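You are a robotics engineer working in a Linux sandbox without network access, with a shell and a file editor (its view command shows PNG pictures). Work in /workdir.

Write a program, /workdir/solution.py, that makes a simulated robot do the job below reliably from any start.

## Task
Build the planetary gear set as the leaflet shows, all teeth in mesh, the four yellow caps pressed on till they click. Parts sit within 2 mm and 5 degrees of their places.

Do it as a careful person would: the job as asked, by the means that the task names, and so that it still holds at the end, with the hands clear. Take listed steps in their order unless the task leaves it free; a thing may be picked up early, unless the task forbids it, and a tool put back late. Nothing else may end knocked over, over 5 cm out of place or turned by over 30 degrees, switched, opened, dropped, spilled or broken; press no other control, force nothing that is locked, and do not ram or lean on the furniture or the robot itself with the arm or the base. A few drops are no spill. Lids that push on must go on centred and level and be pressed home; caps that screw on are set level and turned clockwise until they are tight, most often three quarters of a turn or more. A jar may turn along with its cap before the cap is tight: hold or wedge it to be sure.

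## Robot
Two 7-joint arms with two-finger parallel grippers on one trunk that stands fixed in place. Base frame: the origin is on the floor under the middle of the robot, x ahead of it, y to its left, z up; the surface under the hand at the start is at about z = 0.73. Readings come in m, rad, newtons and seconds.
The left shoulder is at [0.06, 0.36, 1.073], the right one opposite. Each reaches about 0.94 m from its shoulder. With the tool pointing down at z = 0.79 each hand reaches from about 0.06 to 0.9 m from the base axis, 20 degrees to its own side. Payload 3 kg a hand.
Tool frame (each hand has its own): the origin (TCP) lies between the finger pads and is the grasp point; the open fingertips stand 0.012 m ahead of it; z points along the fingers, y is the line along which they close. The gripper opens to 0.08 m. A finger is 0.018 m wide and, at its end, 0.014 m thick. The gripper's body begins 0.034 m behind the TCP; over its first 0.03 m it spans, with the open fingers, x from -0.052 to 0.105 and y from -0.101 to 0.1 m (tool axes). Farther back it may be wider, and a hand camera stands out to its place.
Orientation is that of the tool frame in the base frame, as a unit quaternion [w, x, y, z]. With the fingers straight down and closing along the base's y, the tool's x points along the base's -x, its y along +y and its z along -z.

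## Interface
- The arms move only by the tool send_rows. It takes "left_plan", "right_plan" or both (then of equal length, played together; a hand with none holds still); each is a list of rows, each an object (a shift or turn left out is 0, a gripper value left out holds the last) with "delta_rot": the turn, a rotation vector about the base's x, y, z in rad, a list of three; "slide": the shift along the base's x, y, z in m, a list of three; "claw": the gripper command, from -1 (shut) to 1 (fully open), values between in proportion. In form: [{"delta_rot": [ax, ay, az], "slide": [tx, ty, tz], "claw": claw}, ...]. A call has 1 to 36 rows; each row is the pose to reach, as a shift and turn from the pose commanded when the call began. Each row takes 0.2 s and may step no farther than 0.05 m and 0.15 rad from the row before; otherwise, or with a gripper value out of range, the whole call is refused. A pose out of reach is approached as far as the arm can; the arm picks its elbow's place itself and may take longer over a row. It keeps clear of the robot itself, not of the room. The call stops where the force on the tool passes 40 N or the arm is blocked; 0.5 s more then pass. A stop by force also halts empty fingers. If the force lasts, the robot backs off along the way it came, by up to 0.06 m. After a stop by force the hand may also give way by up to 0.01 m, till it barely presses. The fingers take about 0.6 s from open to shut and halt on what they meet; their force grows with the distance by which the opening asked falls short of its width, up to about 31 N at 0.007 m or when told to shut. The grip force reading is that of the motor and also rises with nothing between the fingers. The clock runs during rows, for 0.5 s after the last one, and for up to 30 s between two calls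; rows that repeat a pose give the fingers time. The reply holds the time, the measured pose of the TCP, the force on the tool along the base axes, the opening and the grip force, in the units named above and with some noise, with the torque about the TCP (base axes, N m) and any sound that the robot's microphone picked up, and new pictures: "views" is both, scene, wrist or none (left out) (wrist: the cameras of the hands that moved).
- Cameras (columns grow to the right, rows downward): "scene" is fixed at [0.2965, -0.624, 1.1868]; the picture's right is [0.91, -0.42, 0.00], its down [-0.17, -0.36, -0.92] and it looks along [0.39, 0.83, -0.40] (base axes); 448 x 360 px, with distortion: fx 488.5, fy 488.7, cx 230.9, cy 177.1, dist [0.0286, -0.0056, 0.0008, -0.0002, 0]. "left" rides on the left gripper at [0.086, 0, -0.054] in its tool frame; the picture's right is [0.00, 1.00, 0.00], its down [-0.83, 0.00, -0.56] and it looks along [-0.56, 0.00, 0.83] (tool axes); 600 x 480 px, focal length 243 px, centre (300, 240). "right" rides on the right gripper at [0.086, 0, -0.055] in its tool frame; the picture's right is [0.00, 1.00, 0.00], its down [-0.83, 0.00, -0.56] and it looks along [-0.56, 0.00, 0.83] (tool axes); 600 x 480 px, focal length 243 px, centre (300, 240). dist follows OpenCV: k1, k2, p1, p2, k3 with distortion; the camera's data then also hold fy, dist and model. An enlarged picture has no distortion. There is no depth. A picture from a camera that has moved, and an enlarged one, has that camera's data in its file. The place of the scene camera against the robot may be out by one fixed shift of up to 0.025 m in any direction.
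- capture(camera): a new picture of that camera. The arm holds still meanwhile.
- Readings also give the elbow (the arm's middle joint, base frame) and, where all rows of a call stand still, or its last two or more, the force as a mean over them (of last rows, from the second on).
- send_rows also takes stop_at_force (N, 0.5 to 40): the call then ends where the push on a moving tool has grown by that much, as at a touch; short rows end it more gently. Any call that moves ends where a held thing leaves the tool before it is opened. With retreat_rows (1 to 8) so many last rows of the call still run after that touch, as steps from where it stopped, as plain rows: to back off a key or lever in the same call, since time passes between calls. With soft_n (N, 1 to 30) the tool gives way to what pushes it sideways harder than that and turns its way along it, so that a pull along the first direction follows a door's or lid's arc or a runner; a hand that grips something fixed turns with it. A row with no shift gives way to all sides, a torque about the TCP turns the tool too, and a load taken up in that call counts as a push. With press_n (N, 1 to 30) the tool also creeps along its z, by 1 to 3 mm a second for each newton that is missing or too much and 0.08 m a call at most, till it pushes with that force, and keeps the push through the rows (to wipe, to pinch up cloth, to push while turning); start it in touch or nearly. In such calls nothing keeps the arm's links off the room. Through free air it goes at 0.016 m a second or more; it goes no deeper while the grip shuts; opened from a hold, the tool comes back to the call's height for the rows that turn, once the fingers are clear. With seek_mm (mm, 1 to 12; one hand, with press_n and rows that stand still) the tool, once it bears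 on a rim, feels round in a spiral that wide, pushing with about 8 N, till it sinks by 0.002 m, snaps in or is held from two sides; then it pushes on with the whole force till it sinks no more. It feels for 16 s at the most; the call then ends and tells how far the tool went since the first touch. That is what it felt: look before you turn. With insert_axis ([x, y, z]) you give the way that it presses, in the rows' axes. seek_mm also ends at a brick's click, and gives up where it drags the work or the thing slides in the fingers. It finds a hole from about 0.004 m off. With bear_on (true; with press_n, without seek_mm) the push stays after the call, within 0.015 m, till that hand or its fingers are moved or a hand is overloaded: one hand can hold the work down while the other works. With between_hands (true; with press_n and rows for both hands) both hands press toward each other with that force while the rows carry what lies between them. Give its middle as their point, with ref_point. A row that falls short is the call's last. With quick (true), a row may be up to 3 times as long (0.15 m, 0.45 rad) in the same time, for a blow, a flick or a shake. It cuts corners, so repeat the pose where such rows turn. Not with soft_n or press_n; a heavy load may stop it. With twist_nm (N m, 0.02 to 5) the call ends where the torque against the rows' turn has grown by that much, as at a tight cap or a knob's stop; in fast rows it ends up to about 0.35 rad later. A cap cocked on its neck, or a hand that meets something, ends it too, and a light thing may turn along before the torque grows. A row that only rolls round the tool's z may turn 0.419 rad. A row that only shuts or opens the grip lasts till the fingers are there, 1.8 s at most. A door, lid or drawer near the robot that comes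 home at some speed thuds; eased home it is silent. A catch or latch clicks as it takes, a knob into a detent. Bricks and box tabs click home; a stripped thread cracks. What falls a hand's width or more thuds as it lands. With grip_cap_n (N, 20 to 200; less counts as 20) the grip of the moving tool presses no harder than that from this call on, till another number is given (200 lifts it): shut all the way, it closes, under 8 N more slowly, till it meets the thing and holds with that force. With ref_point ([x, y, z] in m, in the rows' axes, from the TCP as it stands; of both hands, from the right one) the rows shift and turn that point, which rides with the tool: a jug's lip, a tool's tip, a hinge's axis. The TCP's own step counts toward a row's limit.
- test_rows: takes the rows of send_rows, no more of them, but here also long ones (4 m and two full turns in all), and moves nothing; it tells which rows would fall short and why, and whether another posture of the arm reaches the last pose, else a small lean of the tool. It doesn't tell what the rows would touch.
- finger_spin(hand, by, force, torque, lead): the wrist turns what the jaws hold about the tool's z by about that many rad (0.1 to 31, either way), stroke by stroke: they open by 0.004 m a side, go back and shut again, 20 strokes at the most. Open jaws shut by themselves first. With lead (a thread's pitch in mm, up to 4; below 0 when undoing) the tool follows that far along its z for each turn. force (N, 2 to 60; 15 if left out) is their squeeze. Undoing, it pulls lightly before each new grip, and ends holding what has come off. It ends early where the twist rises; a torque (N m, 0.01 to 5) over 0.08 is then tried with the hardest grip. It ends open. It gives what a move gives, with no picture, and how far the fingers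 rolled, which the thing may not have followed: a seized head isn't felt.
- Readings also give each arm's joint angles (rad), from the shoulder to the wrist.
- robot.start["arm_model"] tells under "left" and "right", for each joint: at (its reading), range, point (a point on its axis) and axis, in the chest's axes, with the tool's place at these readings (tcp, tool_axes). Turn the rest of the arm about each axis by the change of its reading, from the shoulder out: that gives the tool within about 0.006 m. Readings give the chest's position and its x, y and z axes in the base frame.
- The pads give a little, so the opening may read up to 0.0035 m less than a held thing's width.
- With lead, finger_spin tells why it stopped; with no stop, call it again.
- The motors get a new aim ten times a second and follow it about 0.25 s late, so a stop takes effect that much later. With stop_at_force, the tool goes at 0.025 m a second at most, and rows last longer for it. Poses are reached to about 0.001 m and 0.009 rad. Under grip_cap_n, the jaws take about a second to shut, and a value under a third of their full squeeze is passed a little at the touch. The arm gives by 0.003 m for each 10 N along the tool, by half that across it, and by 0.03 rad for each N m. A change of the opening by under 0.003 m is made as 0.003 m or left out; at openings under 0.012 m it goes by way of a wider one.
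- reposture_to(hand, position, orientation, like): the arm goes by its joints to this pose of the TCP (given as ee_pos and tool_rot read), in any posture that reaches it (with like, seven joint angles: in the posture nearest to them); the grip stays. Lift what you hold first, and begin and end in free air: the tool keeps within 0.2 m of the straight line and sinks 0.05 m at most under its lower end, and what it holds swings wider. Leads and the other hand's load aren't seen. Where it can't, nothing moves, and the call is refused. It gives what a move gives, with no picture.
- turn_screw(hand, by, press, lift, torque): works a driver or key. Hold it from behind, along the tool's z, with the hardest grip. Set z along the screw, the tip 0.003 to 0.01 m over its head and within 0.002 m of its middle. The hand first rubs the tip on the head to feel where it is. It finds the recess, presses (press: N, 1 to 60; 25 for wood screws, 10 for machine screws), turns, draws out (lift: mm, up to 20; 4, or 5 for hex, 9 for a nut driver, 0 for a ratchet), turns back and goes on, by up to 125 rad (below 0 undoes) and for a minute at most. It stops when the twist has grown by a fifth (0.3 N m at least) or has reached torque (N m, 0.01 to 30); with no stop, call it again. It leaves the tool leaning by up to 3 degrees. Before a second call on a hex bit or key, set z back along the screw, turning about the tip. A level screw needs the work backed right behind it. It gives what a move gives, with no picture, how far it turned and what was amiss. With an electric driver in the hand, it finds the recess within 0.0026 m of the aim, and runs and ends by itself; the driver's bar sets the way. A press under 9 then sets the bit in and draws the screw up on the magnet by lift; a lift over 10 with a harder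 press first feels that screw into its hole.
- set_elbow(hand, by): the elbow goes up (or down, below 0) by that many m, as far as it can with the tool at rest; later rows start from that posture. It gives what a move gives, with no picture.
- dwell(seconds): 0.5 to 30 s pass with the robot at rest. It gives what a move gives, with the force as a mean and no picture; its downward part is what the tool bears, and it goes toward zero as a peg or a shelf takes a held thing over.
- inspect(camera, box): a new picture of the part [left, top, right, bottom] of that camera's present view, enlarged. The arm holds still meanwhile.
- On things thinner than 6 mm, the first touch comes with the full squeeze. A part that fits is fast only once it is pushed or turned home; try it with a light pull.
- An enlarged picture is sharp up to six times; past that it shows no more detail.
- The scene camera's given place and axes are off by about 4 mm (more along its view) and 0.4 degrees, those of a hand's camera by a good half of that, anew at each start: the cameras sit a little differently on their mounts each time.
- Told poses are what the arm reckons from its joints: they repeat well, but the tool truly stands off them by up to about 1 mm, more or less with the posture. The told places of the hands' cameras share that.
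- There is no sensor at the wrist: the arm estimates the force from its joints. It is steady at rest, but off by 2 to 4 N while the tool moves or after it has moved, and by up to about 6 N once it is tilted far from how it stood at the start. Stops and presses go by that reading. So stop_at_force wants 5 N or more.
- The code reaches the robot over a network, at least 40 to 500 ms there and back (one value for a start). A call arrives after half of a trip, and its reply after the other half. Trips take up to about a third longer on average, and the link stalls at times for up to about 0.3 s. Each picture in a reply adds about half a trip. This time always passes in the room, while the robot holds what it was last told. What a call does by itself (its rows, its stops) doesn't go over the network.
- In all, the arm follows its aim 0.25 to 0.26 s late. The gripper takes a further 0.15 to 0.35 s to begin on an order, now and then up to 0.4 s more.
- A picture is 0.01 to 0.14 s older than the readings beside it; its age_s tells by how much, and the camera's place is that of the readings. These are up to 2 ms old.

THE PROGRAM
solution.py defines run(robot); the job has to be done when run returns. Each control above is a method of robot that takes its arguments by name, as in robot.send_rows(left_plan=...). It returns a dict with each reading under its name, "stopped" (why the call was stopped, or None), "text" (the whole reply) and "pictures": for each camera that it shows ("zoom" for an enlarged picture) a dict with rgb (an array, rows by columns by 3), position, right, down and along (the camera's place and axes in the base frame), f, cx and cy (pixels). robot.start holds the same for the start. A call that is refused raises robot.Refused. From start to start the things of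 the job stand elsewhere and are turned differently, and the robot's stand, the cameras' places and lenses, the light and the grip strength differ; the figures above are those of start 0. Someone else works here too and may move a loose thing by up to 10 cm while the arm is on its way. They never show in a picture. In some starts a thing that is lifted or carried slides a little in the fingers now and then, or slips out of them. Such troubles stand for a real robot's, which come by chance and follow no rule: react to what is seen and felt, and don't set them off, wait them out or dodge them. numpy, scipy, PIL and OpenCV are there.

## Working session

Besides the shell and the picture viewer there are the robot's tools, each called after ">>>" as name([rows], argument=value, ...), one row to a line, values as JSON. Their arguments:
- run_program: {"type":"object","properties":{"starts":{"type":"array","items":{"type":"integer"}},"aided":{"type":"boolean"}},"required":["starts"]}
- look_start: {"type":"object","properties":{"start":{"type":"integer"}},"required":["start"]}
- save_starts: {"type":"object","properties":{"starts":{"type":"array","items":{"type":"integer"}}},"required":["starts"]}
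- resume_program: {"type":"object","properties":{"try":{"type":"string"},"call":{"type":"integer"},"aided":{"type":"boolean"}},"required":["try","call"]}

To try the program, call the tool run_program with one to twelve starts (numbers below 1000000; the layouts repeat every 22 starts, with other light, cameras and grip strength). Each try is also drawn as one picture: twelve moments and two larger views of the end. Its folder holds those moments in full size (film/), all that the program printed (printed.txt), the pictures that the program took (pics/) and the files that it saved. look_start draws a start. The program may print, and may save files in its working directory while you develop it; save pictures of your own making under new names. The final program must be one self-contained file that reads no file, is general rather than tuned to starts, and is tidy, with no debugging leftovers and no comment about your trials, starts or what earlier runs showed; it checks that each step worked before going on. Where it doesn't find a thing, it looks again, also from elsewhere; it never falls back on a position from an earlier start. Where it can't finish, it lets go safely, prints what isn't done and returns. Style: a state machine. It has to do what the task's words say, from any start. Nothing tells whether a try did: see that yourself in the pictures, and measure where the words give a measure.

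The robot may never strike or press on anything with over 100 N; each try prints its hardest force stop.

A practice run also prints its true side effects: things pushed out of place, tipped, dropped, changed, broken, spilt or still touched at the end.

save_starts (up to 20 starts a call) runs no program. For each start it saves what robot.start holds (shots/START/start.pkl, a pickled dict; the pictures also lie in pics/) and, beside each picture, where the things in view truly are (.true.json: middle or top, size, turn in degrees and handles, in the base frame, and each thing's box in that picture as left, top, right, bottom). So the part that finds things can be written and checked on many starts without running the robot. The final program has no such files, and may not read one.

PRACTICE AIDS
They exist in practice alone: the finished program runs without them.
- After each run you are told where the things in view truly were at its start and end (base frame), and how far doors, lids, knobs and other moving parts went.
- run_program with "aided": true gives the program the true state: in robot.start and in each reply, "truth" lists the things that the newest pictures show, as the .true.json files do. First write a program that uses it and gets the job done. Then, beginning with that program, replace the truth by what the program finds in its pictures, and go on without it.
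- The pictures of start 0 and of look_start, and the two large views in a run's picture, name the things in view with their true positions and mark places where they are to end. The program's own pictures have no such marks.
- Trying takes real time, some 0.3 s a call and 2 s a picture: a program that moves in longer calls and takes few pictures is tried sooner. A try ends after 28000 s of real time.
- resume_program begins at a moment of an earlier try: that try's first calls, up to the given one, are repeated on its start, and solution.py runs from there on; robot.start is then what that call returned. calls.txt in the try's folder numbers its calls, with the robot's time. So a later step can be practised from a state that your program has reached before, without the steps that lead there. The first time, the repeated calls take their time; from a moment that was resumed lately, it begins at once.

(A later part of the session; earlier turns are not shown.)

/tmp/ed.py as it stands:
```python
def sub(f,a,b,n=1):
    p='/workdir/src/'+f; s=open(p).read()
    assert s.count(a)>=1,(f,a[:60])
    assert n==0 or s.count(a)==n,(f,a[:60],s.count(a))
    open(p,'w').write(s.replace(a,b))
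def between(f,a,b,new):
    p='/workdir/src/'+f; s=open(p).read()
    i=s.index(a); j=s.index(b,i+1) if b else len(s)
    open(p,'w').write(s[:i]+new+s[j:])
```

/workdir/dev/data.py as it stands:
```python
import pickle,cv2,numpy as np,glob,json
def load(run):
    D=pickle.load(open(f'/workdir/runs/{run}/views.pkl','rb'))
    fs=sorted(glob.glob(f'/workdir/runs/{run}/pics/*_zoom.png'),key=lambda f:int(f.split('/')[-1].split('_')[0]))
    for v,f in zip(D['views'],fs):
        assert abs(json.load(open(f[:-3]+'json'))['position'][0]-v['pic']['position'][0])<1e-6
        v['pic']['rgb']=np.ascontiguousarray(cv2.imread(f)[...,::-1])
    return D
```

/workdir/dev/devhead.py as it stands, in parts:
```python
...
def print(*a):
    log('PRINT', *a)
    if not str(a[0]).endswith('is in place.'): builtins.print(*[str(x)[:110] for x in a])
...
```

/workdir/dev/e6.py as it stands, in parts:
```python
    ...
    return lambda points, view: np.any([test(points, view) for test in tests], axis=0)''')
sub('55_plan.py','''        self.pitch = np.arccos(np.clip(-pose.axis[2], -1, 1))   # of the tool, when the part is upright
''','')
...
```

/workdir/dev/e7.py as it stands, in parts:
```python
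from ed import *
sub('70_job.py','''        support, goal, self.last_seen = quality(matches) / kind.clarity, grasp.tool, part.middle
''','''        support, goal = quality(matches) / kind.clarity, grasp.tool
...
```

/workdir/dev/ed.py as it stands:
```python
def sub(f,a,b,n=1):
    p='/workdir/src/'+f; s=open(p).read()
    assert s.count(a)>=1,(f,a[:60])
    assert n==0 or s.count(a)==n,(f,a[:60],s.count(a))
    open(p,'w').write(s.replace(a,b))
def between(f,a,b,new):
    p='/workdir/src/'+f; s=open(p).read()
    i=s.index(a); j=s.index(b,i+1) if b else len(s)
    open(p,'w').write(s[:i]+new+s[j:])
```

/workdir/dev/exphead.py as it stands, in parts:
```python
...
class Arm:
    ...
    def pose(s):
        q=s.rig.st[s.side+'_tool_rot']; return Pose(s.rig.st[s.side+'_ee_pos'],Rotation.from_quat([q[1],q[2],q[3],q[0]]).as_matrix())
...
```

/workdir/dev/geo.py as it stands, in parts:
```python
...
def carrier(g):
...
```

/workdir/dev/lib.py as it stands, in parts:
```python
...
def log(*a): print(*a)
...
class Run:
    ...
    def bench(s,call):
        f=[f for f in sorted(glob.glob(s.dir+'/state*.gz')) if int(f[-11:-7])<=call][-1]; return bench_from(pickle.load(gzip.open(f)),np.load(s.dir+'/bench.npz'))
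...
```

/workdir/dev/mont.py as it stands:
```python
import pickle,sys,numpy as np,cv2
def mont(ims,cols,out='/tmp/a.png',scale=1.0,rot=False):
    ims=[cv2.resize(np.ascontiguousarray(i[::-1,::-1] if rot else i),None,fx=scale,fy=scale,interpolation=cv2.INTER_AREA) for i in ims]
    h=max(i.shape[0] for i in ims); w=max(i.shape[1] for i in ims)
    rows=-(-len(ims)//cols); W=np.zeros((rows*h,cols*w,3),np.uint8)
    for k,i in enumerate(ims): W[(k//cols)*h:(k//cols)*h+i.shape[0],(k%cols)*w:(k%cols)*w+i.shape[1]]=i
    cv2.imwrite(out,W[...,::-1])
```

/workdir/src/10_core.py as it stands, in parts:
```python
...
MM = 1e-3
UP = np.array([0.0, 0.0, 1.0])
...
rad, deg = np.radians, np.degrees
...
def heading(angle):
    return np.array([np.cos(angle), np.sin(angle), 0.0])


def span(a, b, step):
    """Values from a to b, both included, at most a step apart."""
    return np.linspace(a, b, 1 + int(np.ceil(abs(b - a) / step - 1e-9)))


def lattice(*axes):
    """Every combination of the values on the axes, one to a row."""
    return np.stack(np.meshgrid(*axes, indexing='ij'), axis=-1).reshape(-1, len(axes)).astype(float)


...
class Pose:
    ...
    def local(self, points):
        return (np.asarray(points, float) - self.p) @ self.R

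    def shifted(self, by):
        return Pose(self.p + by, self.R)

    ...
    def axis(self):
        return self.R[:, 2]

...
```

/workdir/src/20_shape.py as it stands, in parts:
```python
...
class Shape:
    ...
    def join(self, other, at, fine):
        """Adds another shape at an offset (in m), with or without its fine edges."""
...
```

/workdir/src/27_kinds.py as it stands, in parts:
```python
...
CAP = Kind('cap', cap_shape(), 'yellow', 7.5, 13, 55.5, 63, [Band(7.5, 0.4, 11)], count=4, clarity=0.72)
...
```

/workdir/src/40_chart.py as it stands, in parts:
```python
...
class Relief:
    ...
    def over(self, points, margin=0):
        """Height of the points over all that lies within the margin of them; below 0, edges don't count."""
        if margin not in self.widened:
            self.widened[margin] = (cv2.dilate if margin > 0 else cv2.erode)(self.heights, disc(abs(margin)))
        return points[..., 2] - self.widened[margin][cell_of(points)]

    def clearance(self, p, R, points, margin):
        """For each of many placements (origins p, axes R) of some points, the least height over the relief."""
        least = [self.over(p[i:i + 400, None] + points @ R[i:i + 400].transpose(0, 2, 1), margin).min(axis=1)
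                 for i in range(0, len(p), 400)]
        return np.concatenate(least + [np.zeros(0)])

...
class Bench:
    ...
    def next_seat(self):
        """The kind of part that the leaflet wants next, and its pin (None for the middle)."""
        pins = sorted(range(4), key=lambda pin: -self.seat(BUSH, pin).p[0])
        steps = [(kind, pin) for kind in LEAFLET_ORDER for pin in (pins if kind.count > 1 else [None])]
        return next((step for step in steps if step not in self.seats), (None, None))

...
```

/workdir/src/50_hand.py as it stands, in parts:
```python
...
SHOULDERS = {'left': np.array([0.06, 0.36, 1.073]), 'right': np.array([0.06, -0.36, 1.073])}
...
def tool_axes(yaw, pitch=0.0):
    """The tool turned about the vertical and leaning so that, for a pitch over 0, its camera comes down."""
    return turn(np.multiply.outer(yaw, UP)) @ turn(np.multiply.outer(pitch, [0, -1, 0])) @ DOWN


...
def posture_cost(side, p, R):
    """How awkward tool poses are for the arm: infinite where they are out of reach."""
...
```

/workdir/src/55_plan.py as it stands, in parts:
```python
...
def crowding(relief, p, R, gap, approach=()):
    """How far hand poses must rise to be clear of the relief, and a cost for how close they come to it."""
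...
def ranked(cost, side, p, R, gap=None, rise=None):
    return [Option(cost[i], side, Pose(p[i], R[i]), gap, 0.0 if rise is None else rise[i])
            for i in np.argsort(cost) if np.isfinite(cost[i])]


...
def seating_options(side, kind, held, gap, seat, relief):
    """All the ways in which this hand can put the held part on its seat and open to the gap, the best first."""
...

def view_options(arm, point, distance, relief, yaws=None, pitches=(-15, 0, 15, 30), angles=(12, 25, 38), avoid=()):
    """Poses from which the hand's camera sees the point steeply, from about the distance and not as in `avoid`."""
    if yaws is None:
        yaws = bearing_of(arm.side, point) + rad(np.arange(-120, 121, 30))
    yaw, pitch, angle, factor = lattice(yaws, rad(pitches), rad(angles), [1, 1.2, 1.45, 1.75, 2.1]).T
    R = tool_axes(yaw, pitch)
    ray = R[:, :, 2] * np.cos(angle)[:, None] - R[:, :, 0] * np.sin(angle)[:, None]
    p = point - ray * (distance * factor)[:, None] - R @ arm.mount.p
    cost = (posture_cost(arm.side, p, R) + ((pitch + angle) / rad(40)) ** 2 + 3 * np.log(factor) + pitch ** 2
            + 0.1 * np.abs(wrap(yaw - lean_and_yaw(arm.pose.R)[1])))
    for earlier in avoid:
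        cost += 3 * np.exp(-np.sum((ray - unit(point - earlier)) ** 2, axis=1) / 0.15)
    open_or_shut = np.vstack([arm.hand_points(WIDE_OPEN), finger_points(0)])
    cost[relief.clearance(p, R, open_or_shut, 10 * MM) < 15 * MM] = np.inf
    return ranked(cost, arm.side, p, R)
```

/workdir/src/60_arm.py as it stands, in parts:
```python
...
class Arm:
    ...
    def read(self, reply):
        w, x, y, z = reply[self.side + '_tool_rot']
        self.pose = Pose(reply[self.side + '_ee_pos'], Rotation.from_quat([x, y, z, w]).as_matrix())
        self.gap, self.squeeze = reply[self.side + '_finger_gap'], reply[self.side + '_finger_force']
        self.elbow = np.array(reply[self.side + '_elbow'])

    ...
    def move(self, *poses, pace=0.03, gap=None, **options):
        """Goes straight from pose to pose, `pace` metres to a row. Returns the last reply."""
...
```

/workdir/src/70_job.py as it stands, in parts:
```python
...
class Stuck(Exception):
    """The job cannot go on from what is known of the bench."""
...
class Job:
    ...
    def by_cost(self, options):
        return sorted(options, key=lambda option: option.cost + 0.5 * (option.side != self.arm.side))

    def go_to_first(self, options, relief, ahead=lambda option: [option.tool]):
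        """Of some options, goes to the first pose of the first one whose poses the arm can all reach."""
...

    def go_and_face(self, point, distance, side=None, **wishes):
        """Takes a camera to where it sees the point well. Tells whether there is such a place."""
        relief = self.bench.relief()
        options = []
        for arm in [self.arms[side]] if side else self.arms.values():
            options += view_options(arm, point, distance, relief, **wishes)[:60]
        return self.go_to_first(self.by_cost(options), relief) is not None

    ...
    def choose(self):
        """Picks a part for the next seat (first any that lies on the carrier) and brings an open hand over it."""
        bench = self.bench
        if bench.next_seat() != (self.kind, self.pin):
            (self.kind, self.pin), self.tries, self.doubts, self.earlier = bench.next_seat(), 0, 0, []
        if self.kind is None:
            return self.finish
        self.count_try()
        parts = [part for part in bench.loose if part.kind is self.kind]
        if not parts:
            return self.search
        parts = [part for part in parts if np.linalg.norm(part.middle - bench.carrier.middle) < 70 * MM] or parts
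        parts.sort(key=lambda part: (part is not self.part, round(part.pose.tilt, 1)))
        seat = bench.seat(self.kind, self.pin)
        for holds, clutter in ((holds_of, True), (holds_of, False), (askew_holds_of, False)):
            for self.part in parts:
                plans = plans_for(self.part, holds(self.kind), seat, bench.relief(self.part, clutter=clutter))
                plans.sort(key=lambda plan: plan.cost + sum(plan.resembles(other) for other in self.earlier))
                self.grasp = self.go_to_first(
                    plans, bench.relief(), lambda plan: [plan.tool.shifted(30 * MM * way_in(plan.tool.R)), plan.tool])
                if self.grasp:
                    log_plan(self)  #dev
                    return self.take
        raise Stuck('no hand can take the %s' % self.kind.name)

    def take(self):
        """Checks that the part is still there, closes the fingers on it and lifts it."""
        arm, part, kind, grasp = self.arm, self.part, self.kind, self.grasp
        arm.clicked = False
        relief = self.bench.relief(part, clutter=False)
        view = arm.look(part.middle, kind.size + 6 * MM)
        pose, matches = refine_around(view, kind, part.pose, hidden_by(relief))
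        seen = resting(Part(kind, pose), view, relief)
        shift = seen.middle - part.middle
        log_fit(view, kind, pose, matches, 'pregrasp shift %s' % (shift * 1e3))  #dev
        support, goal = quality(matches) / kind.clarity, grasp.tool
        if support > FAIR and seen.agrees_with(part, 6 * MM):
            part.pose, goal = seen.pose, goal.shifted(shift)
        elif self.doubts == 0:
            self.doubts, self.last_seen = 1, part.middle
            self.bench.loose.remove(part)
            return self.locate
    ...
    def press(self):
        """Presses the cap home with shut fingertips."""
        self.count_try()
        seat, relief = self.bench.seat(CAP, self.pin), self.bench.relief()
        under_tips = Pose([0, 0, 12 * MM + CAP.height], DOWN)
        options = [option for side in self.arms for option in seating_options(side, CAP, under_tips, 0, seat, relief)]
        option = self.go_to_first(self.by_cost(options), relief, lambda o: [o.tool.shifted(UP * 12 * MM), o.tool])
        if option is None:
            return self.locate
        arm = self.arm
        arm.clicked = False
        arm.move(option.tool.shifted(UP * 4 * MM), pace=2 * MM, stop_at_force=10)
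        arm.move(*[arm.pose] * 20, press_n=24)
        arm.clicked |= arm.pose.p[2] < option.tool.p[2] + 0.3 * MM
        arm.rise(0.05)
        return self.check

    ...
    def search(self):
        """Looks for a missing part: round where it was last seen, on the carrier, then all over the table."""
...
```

```bash
cd /workdir; cat > dev/slips.py <<'EOF'
import glob,re,numpy as np,collections
rows=[];n=0
for f in sorted(glob.glob('/workdir/runs/0*_start*/log.txt')):
    L=open(f).read().split('\n')
    if any('FAULTS' in l for l in L[:10]) or not any('look_around' in l for l in L[:3]): continue
    n+=1; c=None; st=None
    for i,l in enumerate(L):
        m=re.search(r'carrier q \S+ n \d+ at \[\s*(\S+)\s+(\S+)',l)
        if m and 'plate' not in l: c=np.array([float(m[1]),float(m[2])])
        if l.startswith('=='): st=l.split(' call')[0][3:]
        if 'PRINT Trouble' in l and ('left the tool' in l or 'left the fingers' in l):
            for k in range(i,0,-1):
                m=re.match(r' #\d+ . t\d+ p \[\s*(\S+)\s+(\S+)\s+(\S+?)\s*\]',L[k])
                if m: break
            d=np.linalg.norm(np.array([float(m[1]),float(m[2])])-c)
            rows.append((f.split('/')[-2],st,round(d),float(m[3]),'built' if any('is built' in x for x in L) else 'NOT'))
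print(n,len(rows))
print(np.histogram([r[2] for r in rows],[0,20,45,70,100,150,200,300,600]))
for r in rows:
    if r[2]<110 or r[4]=='NOT': print(r)
EOF
python3 dev/slips.py
cd dev; python3 - <<'EOF'
from lib import *
ims=[]
for s,key in ((1,'cap'),(2,'thrust'),(3,'bush'),(6,'cap'),(9,'bush'),(10,'sun')):
    L=open('/workdir/runs/040_start%d/log.txt'%s).read().split('\n')
    i=[k for k,l in enumerate(L) if 'PRINT Stuck' in l][0]
    j=[k for k,l in enumerate(L[:i]) if 'DROP' in l][-1]
    print('---',s); print('\n'.join(l[:170] for l in L[j:i+1] if not l.startswith(' #'))[:2500])
EOF
```

```text
105 55
(array([ 1,  2,  3,  2,  9, 12, 21,  5]), array([  0,  20,  45,  70, 100, 150, 200, 300, 600]))
('008_start16', 'carry bush 1', 109, 809.4, 'built')
('008_start4', 'set_down planet gear 2', 268, 785.3, 'NOT')
('011_start0', 'carry planet gear 2', 29, 835.1, 'built')
('011_start7', 'set_down ring gear None', 134, 858.8, 'NOT')
('014_start26', 'carry sun gear None', 74, 844.5, 'built')
('015_start29', 'carry planet gear 2', 81, 820.2, 'built')
('029_start34', 'carry pilot bearing None', 68, 824.8, 'built')
('029_start57', 'carry bush 3', 65, 822.7, 'built')
('029_start65', 'carry planet gear 0', 108, 805.4, 'built')
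('036_start93', 'carry pilot bearing None', 29, 838.0, 'built')
('036_start98', 'carry bush 3', 60, 823.4, 'built')
('039_start108', 'carry thrust ring None', 2, 829.0, 'built')
--- 1
PRINT DROP cap on top at 3.4 mm
PRINT Trouble: forced drop
== recover cap 1 call 601 t 1026.3 rt 1414
== check cap 1 call 602 t 1028.1 rt 1416
   v156 carrier q 0.58 n 989 at [670.1  86.8 770.8] tilt 0.0 carrier moved [-0.65  1.64 -0.01] 0.12
   v156 cap q 0.35 n 51 at [632.1  86.2 806.2] tilt 0.4 seat off [-8.02  0.01 13.39] height -0.81
   v157 carrier q 0.57 n 818 at [671.4  85.9 770.7] tilt 0.0 carrier moved [ 1.26 -0.95 -0.08] 0.05
   v157 cap q 0.20 n 52 at [641.9  84.5 801.8] tilt 6.4 seat off [ 0.8  -1.36  9.1 ] height 10.69
== locate cap 1 call 606 t 1032.8 rt 1422
   elbow raised, now 58
   examine [640.14  86.18 792.81] cap [(0.69, 91, np.float64(-34.4)), (0.29, 4, np.float64(3.2)), (0.34, 159, np.float64(1.2))]
   v158 cap q 0.34 n 160 at [637.1  85.9 794.3] tilt 159.3 examine hover 0.6 support 0.47
== search cap 1 call 610 t 1037.3 rt 1428
   examine [648.37  62.51 768.32] cap [(0.22, 16, np.float64(-2.3)), (0.62, 67, np.float64(-0.9)), (0.35, 89, np.float64(1.5))]
   v160 cap q 0.62 n 88 at [645.1  62.6 771.8] tilt 66.9 examine hover -0.3 support 0.86
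   examine [648.37  62.51 768.32] cap [(0.33, 4, np.float64(-2.5)), (0.34, 44, np.float64(4.2)), (0.27, 59, np.float64(0.9)), (0.56, 66, np.float64(0.1))]
   v161 cap q 0.56 n 53 at [645.1  64.3 772.2] tilt 66.5 examine hover 0.1 support 0.77
== choose cap 1 call 619 t 1047.5 rt 1441
PRINT Stuck: no hand can take the cap
--- 2
PRINT DROP thrust on top at 2.9 mm
PRINT Trouble: forced drop
== recover thrust ring None call 156 t 239.1 rt 307
== check thrust ring None call 157 t 240.8 rt 308
   v45 carrier q 0.76 n 771 at [669.9  35.  770.1] tilt 0.0 carrier moved [ 0.17 -0.05  0.15] 0.02
   v45 thrust ring q 0.24 n 64 at [669.7  35.9 763.3] tilt 9.4 seat off [ 0.06  1.13 -0.87] height -2.28
   v46 carrier q 0.72 n 641 at [669.7  34.9 770.3] tilt 0.0 carrier moved [-0.15 -0.16  0.12] 0.02
   v46 thrust ring q 0.25 n 39 at [680.4  41.2 773.8] tilt 3.1 seat off [10.6   6.21  9.52] height 22.71
== locate thrust ring None call 161 t 244.8 rt 314
   examine [669.85  35.04 764.15] thrust ring [(0.66, 1, np.float64(0.4)), (0.67, 1, np.float64(0.6)), (0.44, 34, np.float64(4.1))]
   v47 thrust ring q 0.67 n 166 at [681.2  50.1 765.1] tilt 1.2 examine hover 0.6 support 0.93
   examine [669.85  35.04 764.15] thrust ring [(0.71, 1, np.float64(-0.4)), (0.7, 2, np.float64(-0.6)), (0.33, 83, np.float64(23.2)), (0.71, 2, np.float64(-0.5))]
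   v48 thrust ring q 0.71 n 192 at [681.4  50.4 764.3] tilt 1.6 examine hover -0.3 support 0.99
== choose thrust ring None call 167 t 254.2 rt 330
PRINT Stuck: no hand can take the thrust ring
--- 3
PRINT DROP bush on top at 4.1 mm
PRINT Trouble: forced drop
== recover bush 0 call 215 t 335.3 rt 472
== check bush 0 call 216 t 337.1 rt 473
   v59 carrier q 0.68 n 748 at [577.6 126.8 770. ] tilt 0.0 carrier moved [-0.22 -0.45 -0.28] 0.05
   v59 bush q 0.22 n 38 at [617.9 115.9 757.6] tilt 11.1 seat off [ 10.58  -1.53 -13.55] height 6.66
   v60 carrier q 0.64 n 635 at [577.6 127.1 769.5] tilt 0.0 carrier moved [-0.03  0.31 -0.55] -0.06
   v60 bush q 0.38 n 40 at [609.2 128.5 764.7] tilt 5.7 seat off [ 1.91  9.76 -6.03] height 5.98
== locate bush 0 call 220 t 341.2 rt 479
   examine [606.56 119.02 771.3 ] bush [(0.7, 103, np.float64(0.0)), (0.7, 103, np.float64(0.0)), (0.34, 88, np.float64(21.7))]
   v61 bush q 0.70 n 163 at [605.9 134.1 769.7] tilt 102.7 examine hover 0.0 support 1.16
== choose bush 0 call 223 t 344.7 rt 485
PRINT Stuck: no hand can take the bush
--- 6
PRINT DROP cap on top at 3.5 mm
PRINT Trouble: forced drop
== recover cap 2 call 521 t 872.0 rt 1240
== check cap 2 call 522 t 873.8 rt 1241
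   v138 carrier q 0.58 n 741 at [720.3 134.6 770.2] tilt 0.0 carrier moved [-0.43 -0.42  0.05] -0.02
   v138 cap q 0.19 n 54 at [720.1 104.3 793.2] tilt 2.7 seat off [-0.69 -0.31  0.99] height 1.49
   v139 carrier q 0.58 n 794 at [720.3 135.2 770.4] tilt 0.0 carrier moved [-0.07  0.61  0.19] 0.41
   v139 cap q 0.22 n 50 at [715.7 104.1 797.6] tilt 4.9 seat off [-5.39 -1.52  5.24] height -1.86
== locate cap 2 call 526 t 878.3 rt 1248
   examine [720.5  104.59 792.18] cap [(0.0, 157, np.float64(-32.9)), (0.33, 10, np.float64(4.4)), (0.4, 175, np.float64(2.3))]
   v140 cap q 0.40 n 131 at [718.4 104.1 792.5] tilt 175.1 examine hover 0.6 support 0.55
   examine [720.5  104.59 792.18] cap [(0.0, 11, np.float64(-42.1)), (0.28, 123, np.float64(-7.9)), (0.41, 123, np.float64(6.3))]
   v141 cap q 0.41 n 94 at [707.2  92.8 787.8] tilt 123.4 examine hover -0.3 support 0.57
== search cap 2 call 532 t 887.2 rt 1261
   examine [745.41 112.82 768.35] cap [(0.53, 83, np.float64(-6.4)), (0.46, 83, np.float64(-2.5)), (0.37, 82, np.float64(18.3))]
   v143 cap q 0.46 n 92 at [746.7 111.8 770.3] tilt 82.7 examine hover -0.3 support 0.63
   examine [745.41 112.82 768.35] cap [(0.55, 90, np.float64(-1.0)), (0.27, 31, np.float64(16.3)), (0.35, 115, np.float64(15.5))]
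   v144 cap q 0.55 n 101 at [744.2 113.7 769.5] tilt 90.3 examine hover -0.3 support 0.76
   examine [745.41 112.82 768.35] cap [(0.25, 18, np.float64(-21.7)), (0.37, 135, np.float64(-3.9)), (0.39, 133, np.float64(10.4)), (0.4, 127, np.float64(0.6))]
   v145 cap q 0.40 n 85 at [744.5 112.9 771.8] tilt 126.6 examine hover 0.6 support 0.56
   elbow raised, now 57
   examine [ 912.75 -309.53  736.09] cap [(0.41, 89, np.float64(8.7))]
   examine [ 898.5  -309.54  735.91] cap [(0.45, 91, np.float64(10.4))]
   examine [ 912.67 -350.57  736.2 ] cap [(0.41, 93, np.float64(7.2))]
   examine [ 898.42 -349.58  736.02] cap [(0.43, 95, np.float64(14.1))]
   examine [745.86 112.76 768.26] cap [(0.58, 95, np.float64(-1.9)), (0.54, 95, np.float64(-3.4)), (0.41, 95, np.float64(17.7))]
   v160 cap q 0.58 n 94 at [744.6 113.4 769.9] tilt 94.8 examine hover -0.3 support 0.81
   examine [745.86 112.76 768.26] cap [(0.28, 13, np.float64(-1.7)), (0.19, 7, np.float64(10.6)), (0.42, 135, np.float64(7.3)), (0.49, 99, np.float64(2.8))]
   v161 cap q 0.49 n 46 at [744.6 114.2 771.1] tilt 98.7 examine hover
--- 9
PRINT DROP bush on top at 2.3 mm
PRINT Trouble: forced drop
== recover bush 2 call 221 t 319.5 rt 471
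== check bush 2 call 222 t 321.1 rt 472
   v64 carrier q 0.65 n 913 at [688.5  44.2 770.3] tilt 0.0 carrier moved [-0.2   0.03 -0.1 ] 0.11
   v64 bush q 0.23 n 35 at [671.3  79.3 761.3] tilt 24.5 seat off [-4.98  4.58 -9.44] height 1.67
   v65 carrier q 0.61 n 734 at [687.9  43.8 769.9] tilt 0.0 carrier moved [-0.64 -0.38 -0.39] -0.10
   v65 bush q 0.22 n 31 at [686.2  69.9 761. ] tilt 5.7 seat off [ 10.88  -1.27 -10.13] height 2.92
== locate bush 2 call 226 t 325.4 rt 478
   examine [675.1   71.04 771.58] bush [(0.22, 89, np.float64(2.9)), (0.22, 90, np.float64(7.9)), (0.2, 78, np.float64(20.3))]
   v66 bush q 0.22 n 134 at [666.7  84.2 772.1] tilt 89.4 examine hover 0.6 support 0.37
== search bush 2 call 229 t 327.9 rt 483
   examine [738.65 107.34 738.81] bush [(0.41, 102, np.float64(1.8)), (0.33, 99, np.float64(20.8))]
   v68 bush q 0.41 n 162 at [738.7 109.3 738.8] tilt 102.4 examine hover 0.6 support 0.68
   examine [738.65 107.34 738.81] bush [(0.63, 106, np.float64(1.0)), (0.36, 70, np.float64(21.1))]
   v69 bush q 0.63 n 133 at [737.3 108.6 739.1] tilt 106.0 examine hover 0.6 support 1.04
== choose bush 2 call 239 t 345.9 rt 503
   elbow raised, now 40
   plan right cost 0.8 direct True tilt 0 pitch 5 held [-3.97  0.   19.06] lean -5 roll -0 twist -10 gap 19.4
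== take bush 2 call 244 t 358.4 rt 514
   v70 bush q 0.69 n 233 at [ 576.9 -237.5  739.1] tilt 0.1 pregrasp shift [-0.24 -0.6  -0.81]
   v71 bush q 0.65 n 156 at [ 577.5 -238.2  763.4] tilt 0.2 held moved [ 0.73 -0.42  0.07] 0.3
== carry bush 2 call 250 t 364.5 rt 523
== line_up bush 2 call 252 t 368.9 rt 530
   v72 bush q 0.69 n 159 at [674.7  71.7 823.1] tilt 0.5 held moved [ 0.35  0.08 -0.34] 0.2
   v72 carrier q 0.69 n 529 at [687.8  44.2 769.9] tilt 0.0 carrier moved [-0.09  0.33 -0.02] -0.05
   off [ 0.23  0.73 16.97] askew 0.5 phase 160
   v73 bush q 0.69 n 158 at [674.2  70.3 806.1] tilt 0.7 held moved [ 0.06 -0.04 -0.05] 0.2
   v73 carrier q 0.72 n 385 at [687.8  43.8 770. ] tilt 0.0 carrier moved [-0.   -0.36  0.1 ] 0.06
   off [-0.25 -0.47 -0.13] askew 0.7 phase 160
== insert bush 2 call 255 t 370.8 rt 535
   above seat 0.3 [ 0.6  -0.48  0.25]
== check bush 2 call 258 t 378.6 rt 546
   v74 carrier q 0.65 n 864 at [687.7  44.  770.1] tilt 0.0 carrier moved [-0.11  0.21  0.11] 0.14
   v74 bush q 0.65 n 101 at [674.3  71.1 771.6] tilt 0.3 seat off [0.11 0.21 0.22] height 0.17
PRINT T
--- 10
PRINT DROP sun on top at 2.3 mm
PRINT Trouble: forced drop
== recover sun gear None call 220 t 358.1 rt 486
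== check sun gear None call 221 t 359.8 rt 487
   v60 carrier q 0.50 n 717 at [668.8  38.6 770. ] tilt 0.0 carrier moved [ 2.11  1.21 -0.21] 0.19
   v60 sun gear q 0.12 n 154 at [670.7  37.8 787.2] tilt 4.1 seat off [1.19 0.09 5.72] height 7.29
   v61 carrier q 0.50 n 659 at [667.9  38.8 770.3] tilt 0.0 carrier moved [-0.94  0.18  0.34] 0.06
   v61 sun gear q 0.16 n 79 at [663.7  35.8 825.5] tilt 5.1 seat off [-2.88 -3.45 43.7 ] height 39.87
== locate sun gear None call 225 t 364.7 rt 496
   examine [668.81  38.64 781.48] sun gear [(0.25, 20, np.float64(-0.4)), (0.33, 11, np.float64(4.4)), (0.39, 31, np.float64(-18.4)), (0.43, 24, np.float64(-11.9))]
   v62 sun gear q 0.33 n 293 at [668.9  18.7 784.5] tilt 11.4 examine hover 0.6 support 0.55
   examine [668.81  38.64 781.48] sun gear [(0.42, 21, np.float64(-32.8)), (0.32, 32, np.float64(-39.6)), (0.42, 31, np.float64(-9.0)), (0.23, 0, np.float64(21.9))]
== search sun gear None call 231 t 376.5 rt 517
   examine [647.97  61.27 770.32] sun gear [(0.34, 150, np.float64(-57.4)), (0.16, 90, np.float64(9.6)), (0.22, 86, np.float64(2.8)), (0.2, 94, np.float64(20.1)), (0.21, 
   v65 sun gear q 0.22 n 231 at [661.1  87.5 780.2] tilt 85.6 examine hover 0.6 support 0.37
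   examine [645.42  18.92 770.32] sun gear [(0.41, 168, np.float64(-25.7)), (0.36, 2, np.float64(-12.1)), (0.31, 11, np.float64(6.4)), (0.35, 29, np.float64(7.8)), (0.38,
   v66 sun gear q 0.31 n 295 at [672.3  19.3 784.7] tilt 10.7 examine hover 0.6 support 0.52
   examine [645.42  18.92 770.32] sun gear [(0.39, 159, np.float64(-23.0)), (0.34, 153, np.float64(-3.1)), (0.34, 153, np.float64(-2.1)), (0.35, 153, np.float64(13.1)), (
   v67 sun gear q 0.34 n 219 at [645.9  17.9 780.8] tilt 152.8 examine hover -0.3 support 0.56
   elbow raised, now 22
   examine [687.77  16.37 770.32] sun gear [(0.31, 145, np.float64(-15.1)), (0.33, 171, np.float64(5.2)), (0.32, 30, np.float64(-4.0)), (0.26, 37, np.float64(8.5)), (0.2,
   v68 sun gear q 0.33 n 177 at [655.5  15.7 779.9] tilt 171.3 examine hover 0.6 support 0.55
   examine [687.77  16.37 770.32] sun gear [(0.35, 26, np.float64(-30.9)), (0.45, 160, np.float64(-13.3)), (0.34, 51, np.float64(-3.2)), (0.35, 28, np.float64(-34.2)), (0
   v69 sun gear q 0.34 n 237 at [671.7  57.8 784.6] tilt 50.9 examine hover -16.0 support 0.56
   examine [690.32  58.72 770.32] sun gear [(0.26, 111, np.float64(5.0)), (0.1
```

```bash
cd /workdir; cat src/10_core.py | sed -n 1,110p
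```

```text
"""Builds the planetary gear set on its carrier, in the order of the leaflet.

The parts are found by fitting their known shapes to the edges in pictures of the hands' cameras. Each part is taken,
stood up first if it lies badly, seen again in the fingers, lined up over its pin, put on, and checked on its seat.
Job is the state machine that does this; all that comes before it serves it.
"""
import contextlib
import copy
import dataclasses
import functools

import cv2
import numpy as np
from scipy.spatial import ConvexHull
from scipy.spatial.transform import Rotation

MM = 1e-3
UP = np.array([0.0, 0.0, 1.0])
DOWN = np.diag([-1.0, 1.0, -1.0])   # the tool with its fingers straight down
TABLE = 0.73
BOARD = TABLE + 9 * MM
rad, deg = np.radians, np.degrees


# ---------------------------------------------------------------- frames

def unit(v):
    v = np.asarray(v, float)
    return v / np.maximum(np.linalg.norm(v, axis=-1, keepdims=True), 1e-12)


def turn(vector):
    return Rotation.from_rotvec(np.asarray(vector, float)).as_matrix()


def rotvec(matrix):
    return Rotation.from_matrix(matrix).as_rotvec()


def turn_between(a, b):
    """The shortest turn, as a rotation vector, that takes direction a to b."""
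    axis = np.cross(a, b)
    if np.linalg.norm(axis) < 1e-9:
        return np.zeros(3) if np.dot(a, b) > 0 else np.pi * unit(np.cross(a, [0.6, 0.8, 0.1]))
    return unit(axis) * np.arctan2(np.linalg.norm(axis), np.dot(a, b))


def heading(angle):
    return np.array([np.cos(angle), np.sin(angle), 0.0])


def span(a, b, step):
    """Values from a to b, both included, at most a step apart."""
    return np.linspace(a, b, 1 + int(np.ceil(abs(b - a) / step - 1e-9)))


def lattice(*axes):
    """Every combination of the values on the axes, one to a row."""
    return np.stack(np.meshgrid(*axes, indexing='ij'), axis=-1).reshape(-1, len(axes)).astype(float)


def wrap(angle, period=2 * np.pi):
    return (angle + period / 2) % period - period / 2


class Pose:
    """A rigid placement: p is the origin, the columns of R are the axes."""

    def __init__(self, p=(0, 0, 0), R=None):
        self.p = np.array(p, float)
        self.R = np.eye(3) if R is None else np.array(R, float)

    def __matmul__(self, other):
        return Pose(self.p + self.R @ other.p, self.R @ other.R)

    def __call__(self, points):
        return np.asarray(points, float) @ self.R.T + self.p

    def inv(self):
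        return Pose(-self.R.T @ self.p, self.R.T)

    def local(self, points):
        return (np.asarray(points, float) - self.p) @ self.R

    def shifted(self, by):
        return Pose(self.p + by, self.R)

    def turned(self, by, about):
        R = turn(by)
        return Pose(about + R @ (self.p - about), R @ self.R)

    @property
    def axis(self):
        return self.R[:, 2]

    @property
    def tilt(self):
        return float(np.arccos(np.clip(self.R[2, 2], -1, 1)))

    @property
    def yaw(self):
        return float(np.arctan2(self.R[1, 0], self.R[0, 0]))
```

```bash
cd /workdir/dev && python3 - <<'EOF'
from ed import *
sub('55_plan.py', """def view_options(""", '''def way_out(part, relief):
    """A short level shift of a part that meets the least on the way and leaves it the most room."""
    ways = np.array([heading(angle) for angle in rad(np.arange(0, 360, 15))])
    around = np.concatenate([part.middle + ways * (part.kind.size + margin) for margin in (4 * MM, 10 * MM, 16 * MM)])

    def hindrance(shift):
        path = part.outline + np.outer([0.25, 0.5, 1], shift)[:, None]
        return 10 * np.mean(relief.over(path, -1 * MM) < -2 * MM) + np.mean(relief.over(around + shift) < 0)

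    return min(16 * MM * ways, key=hindrance)


def dragging_options(side, part, shift, relief):
    """All the ways in which this hand can set its shut fingertips on top of a part and shift them, the best first."""
    outline = part.outline
    top = outline[outline[:, 2] > outline[:, 2].max() - 0.5 * MM].mean(axis=0)
    yaw, x, y = lattice(rad(np.arange(0, 360, 15)), [-5, 0, 5], [-9, 0, 9]).T
    R = tool_axes(yaw)
    p = top - R @ UP * 12 * MM - (R[:, :, 0] * x[:, None] + R[:, :, 1] * y[:, None]) * MM
    cost = np.hypot(x, y) / 10
    for place in (p, p + shift / 2, p + shift):
        rise, crowded = crowding(relief, place, R, 0)
        cost += np.where(rise > 0, np.inf, crowded + posture_cost(side, place, R))
    return ranked(cost, side, p, R, 0)


def view_options(''')
sub('70_job.py', """                    return self.take
        raise Stuck('no hand can take the %s' % self.kind.name)
""", '''                    return self.take
        return self.drag

    def drag(self):
        """Drags a part that no hand can take toward more room."""
        part, relief = self.part, self.bench.relief(self.part, clutter=False)
        shift = way_out(part, relief)
        options = [option for side in self.arms for option in dragging_options(side, part, shift, relief)]
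        option = self.hover_at_first(options)
        if option is None:
            raise Stuck('no hand can take the %s' % self.kind.name)
        log('   drag', part.middle * 1e3, shift * 1e3, 'cost %.1f' % option.cost)  #dev
        arm, self.last_seen = self.arm, part.middle + shift
        self.bench.loose.remove(part)
        arm.move(option.tool.shifted(-UP * 2 * MM), pace=2 * MM, stop_at_force=7)
        arm.move(arm.pose.shifted(shift), pace=1.5 * MM, press_n=6)
        arm.rise(0.05)
        return self.locate
''')
sub('70_job.py', """        option = self.go_to_first(self.by_cost(options), relief, lambda o: [o.tool.shifted(UP * 12 * MM), o.tool])
""", """        option = self.hover_at_first(options)
""")
sub('70_job.py', """    def go_and_face(""", '''    def hover_at_first(self, options):
        """Goes to just above the cheapest of some options that can be reached."""
        return self.go_to_first(self.by_cost(options), self.bench.relief(),
                                lambda option: [option.tool.shifted(UP * 12 * MM), option.tool])

    def go_and_face(''')
EOF
python3 - <<'EOF'
from lib import *
for s in (1,2,3,6,9):
    r=Run('040_start%d'%s); L=open(r.dir+'/log.txt').read().split('\n')
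    i=[k for k,l in enumerate(L) if 'PRINT Stuck' in l][0]; call=int([l for l in L[:i] if l.startswith('== choose')][-1].split('call ')[1].split()[0])
    B=r.bench(call); kind=B.next_seat()[0]
    part=min([p for p in B.loose if p.kind is kind],key=lambda p:np.linalg.norm(p.middle-B.carrier.middle))
    rel=B.relief(part,clutter=False); t=time.time(); sh=way_out(part,rel)
    O=[o for side in SHOULDERS for o in dragging_options(side,part,sh,rel)]
    print(s,call,kind.name,B.carrier.pose.local(part.middle)*1e3,'axis',part.pose.axis@B.carrier.pose.R,'shift',sh@B.carrier.pose.R*1e3,len(O),min([o.cost for o in O]+[99]),'%.1fs'%(time.time()-t))
EOF
```

```text
1 619 cap [-20.98  26.82  41.44] axis [0.15 0.91 0.4 ] shift [-11.56 -11.06   0.  ] 0 99 0.1s
2 167 thrust ring [-15.52  11.74  34.05] axis [-0.02  0.02  1.  ] shift [-13.86   8.    -0.  ] 0 99 0.1s
3 223 bush [25.53 14.13 40.19] axis [-0.27  0.94 -0.22] shift [13.85  8.02  0.  ] 0 99 0.1s
6 723 cap [-21.03 -23.94  40.57] axis [-0.99  0.08 -0.13] shift [-15.43   4.23  -0.  ] 0 99 0.0s
9 259 bush [-35.5   73.3    9.03] axis [-0.94 -0.21 -0.28] shift [ 3.23 15.67  0.  ] 132 0.03413297775299913 0.1s
```

```bash
cd /workdir/dev && python3 - <<'EOF'
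from ed import *
between('55_plan.py', "def dragging_options(", "def view_options(", '''def dragging_options(side, part, shift, relief, relief_with_part):
    """All the ways in which this hand can set its shut fingertips on a part and shift them, the best first."""
    offsets = span(-part.kind.size - 6 * MM, part.kind.size + 6 * MM, part.kind.size / 4)
    yaw, x, y = lattice(rad(np.arange(0, 360, 15)), offsets, offsets).T
    p, R = part.middle + np.column_stack([x, y, 0 * x]), tool_axes(yaw)
    p[:, 2] -= relief_with_part.clearance(p, R, lattice(span(-6, 6, 1.5), span(-11, 11, 1.5), [12]) * MM, 0)
    cost = np.hypot(x, y) / (10 * MM) + (part.outline[:, 2].max() + 12 * MM - p[:, 2]) / (3 * MM)
    for place in (p, p + shift / 2, p + shift):
        rise, crowded = crowding(relief, place, R, 0)
        cost += np.where(rise > 0, np.inf, crowded + posture_cost(side, place, R))
    return ranked(cost, side, p, R, 0)


''')
sub('70_job.py', """        options = [option for side in self.arms for option in dragging_options(side, part, shift, relief)]
        option = self.hover_at_first(options)
""", """        with_part = self.bench.relief(clutter=False)
        option = self.hover_at_first(lambda side: dragging_options(side, part, shift, relief, with_part))
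""")
sub('70_job.py', """        options = [option for side in self.arms for option in seating_options(side, CAP, under_tips, 0, seat, relief)]
        option = self.hover_at_first(options)
""", """        option = self.hover_at_first(lambda side: seating_options(side, CAP, under_tips, 0, seat, relief))
""")
between('70_job.py', "    def hover_at_first(", "    def go_and_face(", '''    def hover_at_first(self, options_for):
        """Goes to just above the cheapest of either hand's options that can be reached."""
        options = self.by_cost([option for side in self.arms for option in options_for(side)])
        return self.go_to_first(options, self.bench.relief(), lambda o: [o.tool.shifted(UP * 12 * MM), o.tool])

''')
EOF
cat > t_drag.py <<'EOF'
from lib import *
for s in (1,2,3,6,9):
    r=Run('040_start%d'%s); L=open(r.dir+'/log.txt').read().split('\n')
    i=[k for k,l in enumerate(L) if 'PRINT Stuck' in l][0]; call=int([l for l in L[:i] if l.startswith('== choose')][-1].split('call ')[1].split()[0])
    B=r.bench(call); kind=B.next_seat()[0]
    part=min([p for p in B.loose if p.kind is kind],key=lambda p:np.linalg.norm(p.middle-B.carrier.middle))
    rel=B.relief(part,clutter=False); t=time.time(); sh=way_out(part,rel)
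    O=sorted([o for side in SHOULDERS for o in dragging_options(side,part,sh,rel,B.relief(clutter=False))],key=lambda o:o.cost)
    print(s,call,kind.name,B.carrier.pose.local(part.middle)*1e3,'shift',sh@B.carrier.pose.R*1e3,len(O),'%.1fs'%(time.time()-t))
    for o in O[:2]: print('    ',o.side,'%.2f'%o.cost,B.carrier.pose.local(o.tool.p-UP*12*MM)*1e3,o.tool.R[:,1]@B.carrier.pose.R)
EOF
python3 t_drag.py
```

```text
1 619 cap [-20.98  26.82  41.44] shift [-11.56 -11.06   0.  ] 0 0.9s
2 167 thrust ring [-15.52  11.74  34.05] shift [-13.86   8.    -0.  ] 485 0.9s
     right 1.70 [-25.09  18.12  35.96] [-0.97 -0.26 -0.  ]
     left 1.73 [-25.09  18.12  35.96] [-0.97 -0.26 -0.  ]
3 223 bush [25.53 14.13 40.19] shift [13.85  8.02  0.  ] 1365 0.9s
     left 1.07 [23.86 20.34 51.14] [-0.  1.  0.]
     left 1.16 [23.86 20.34 50.96] [-0.26  0.97  0.  ]
6 723 cap [-21.03 -23.94  40.57] shift [-15.43   4.23  -0.  ] 0 1.0s
9 259 bush [-35.5   73.3    9.03] shift [ 3.23 15.67  0.  ] 1107 0.8s
     left 0.06 [-35.5   73.3   20.66] [-0.89  0.45 -0.  ]
     left 0.15 [-35.5  73.3  20.6] [-0.98  0.2  -0.  ]
```

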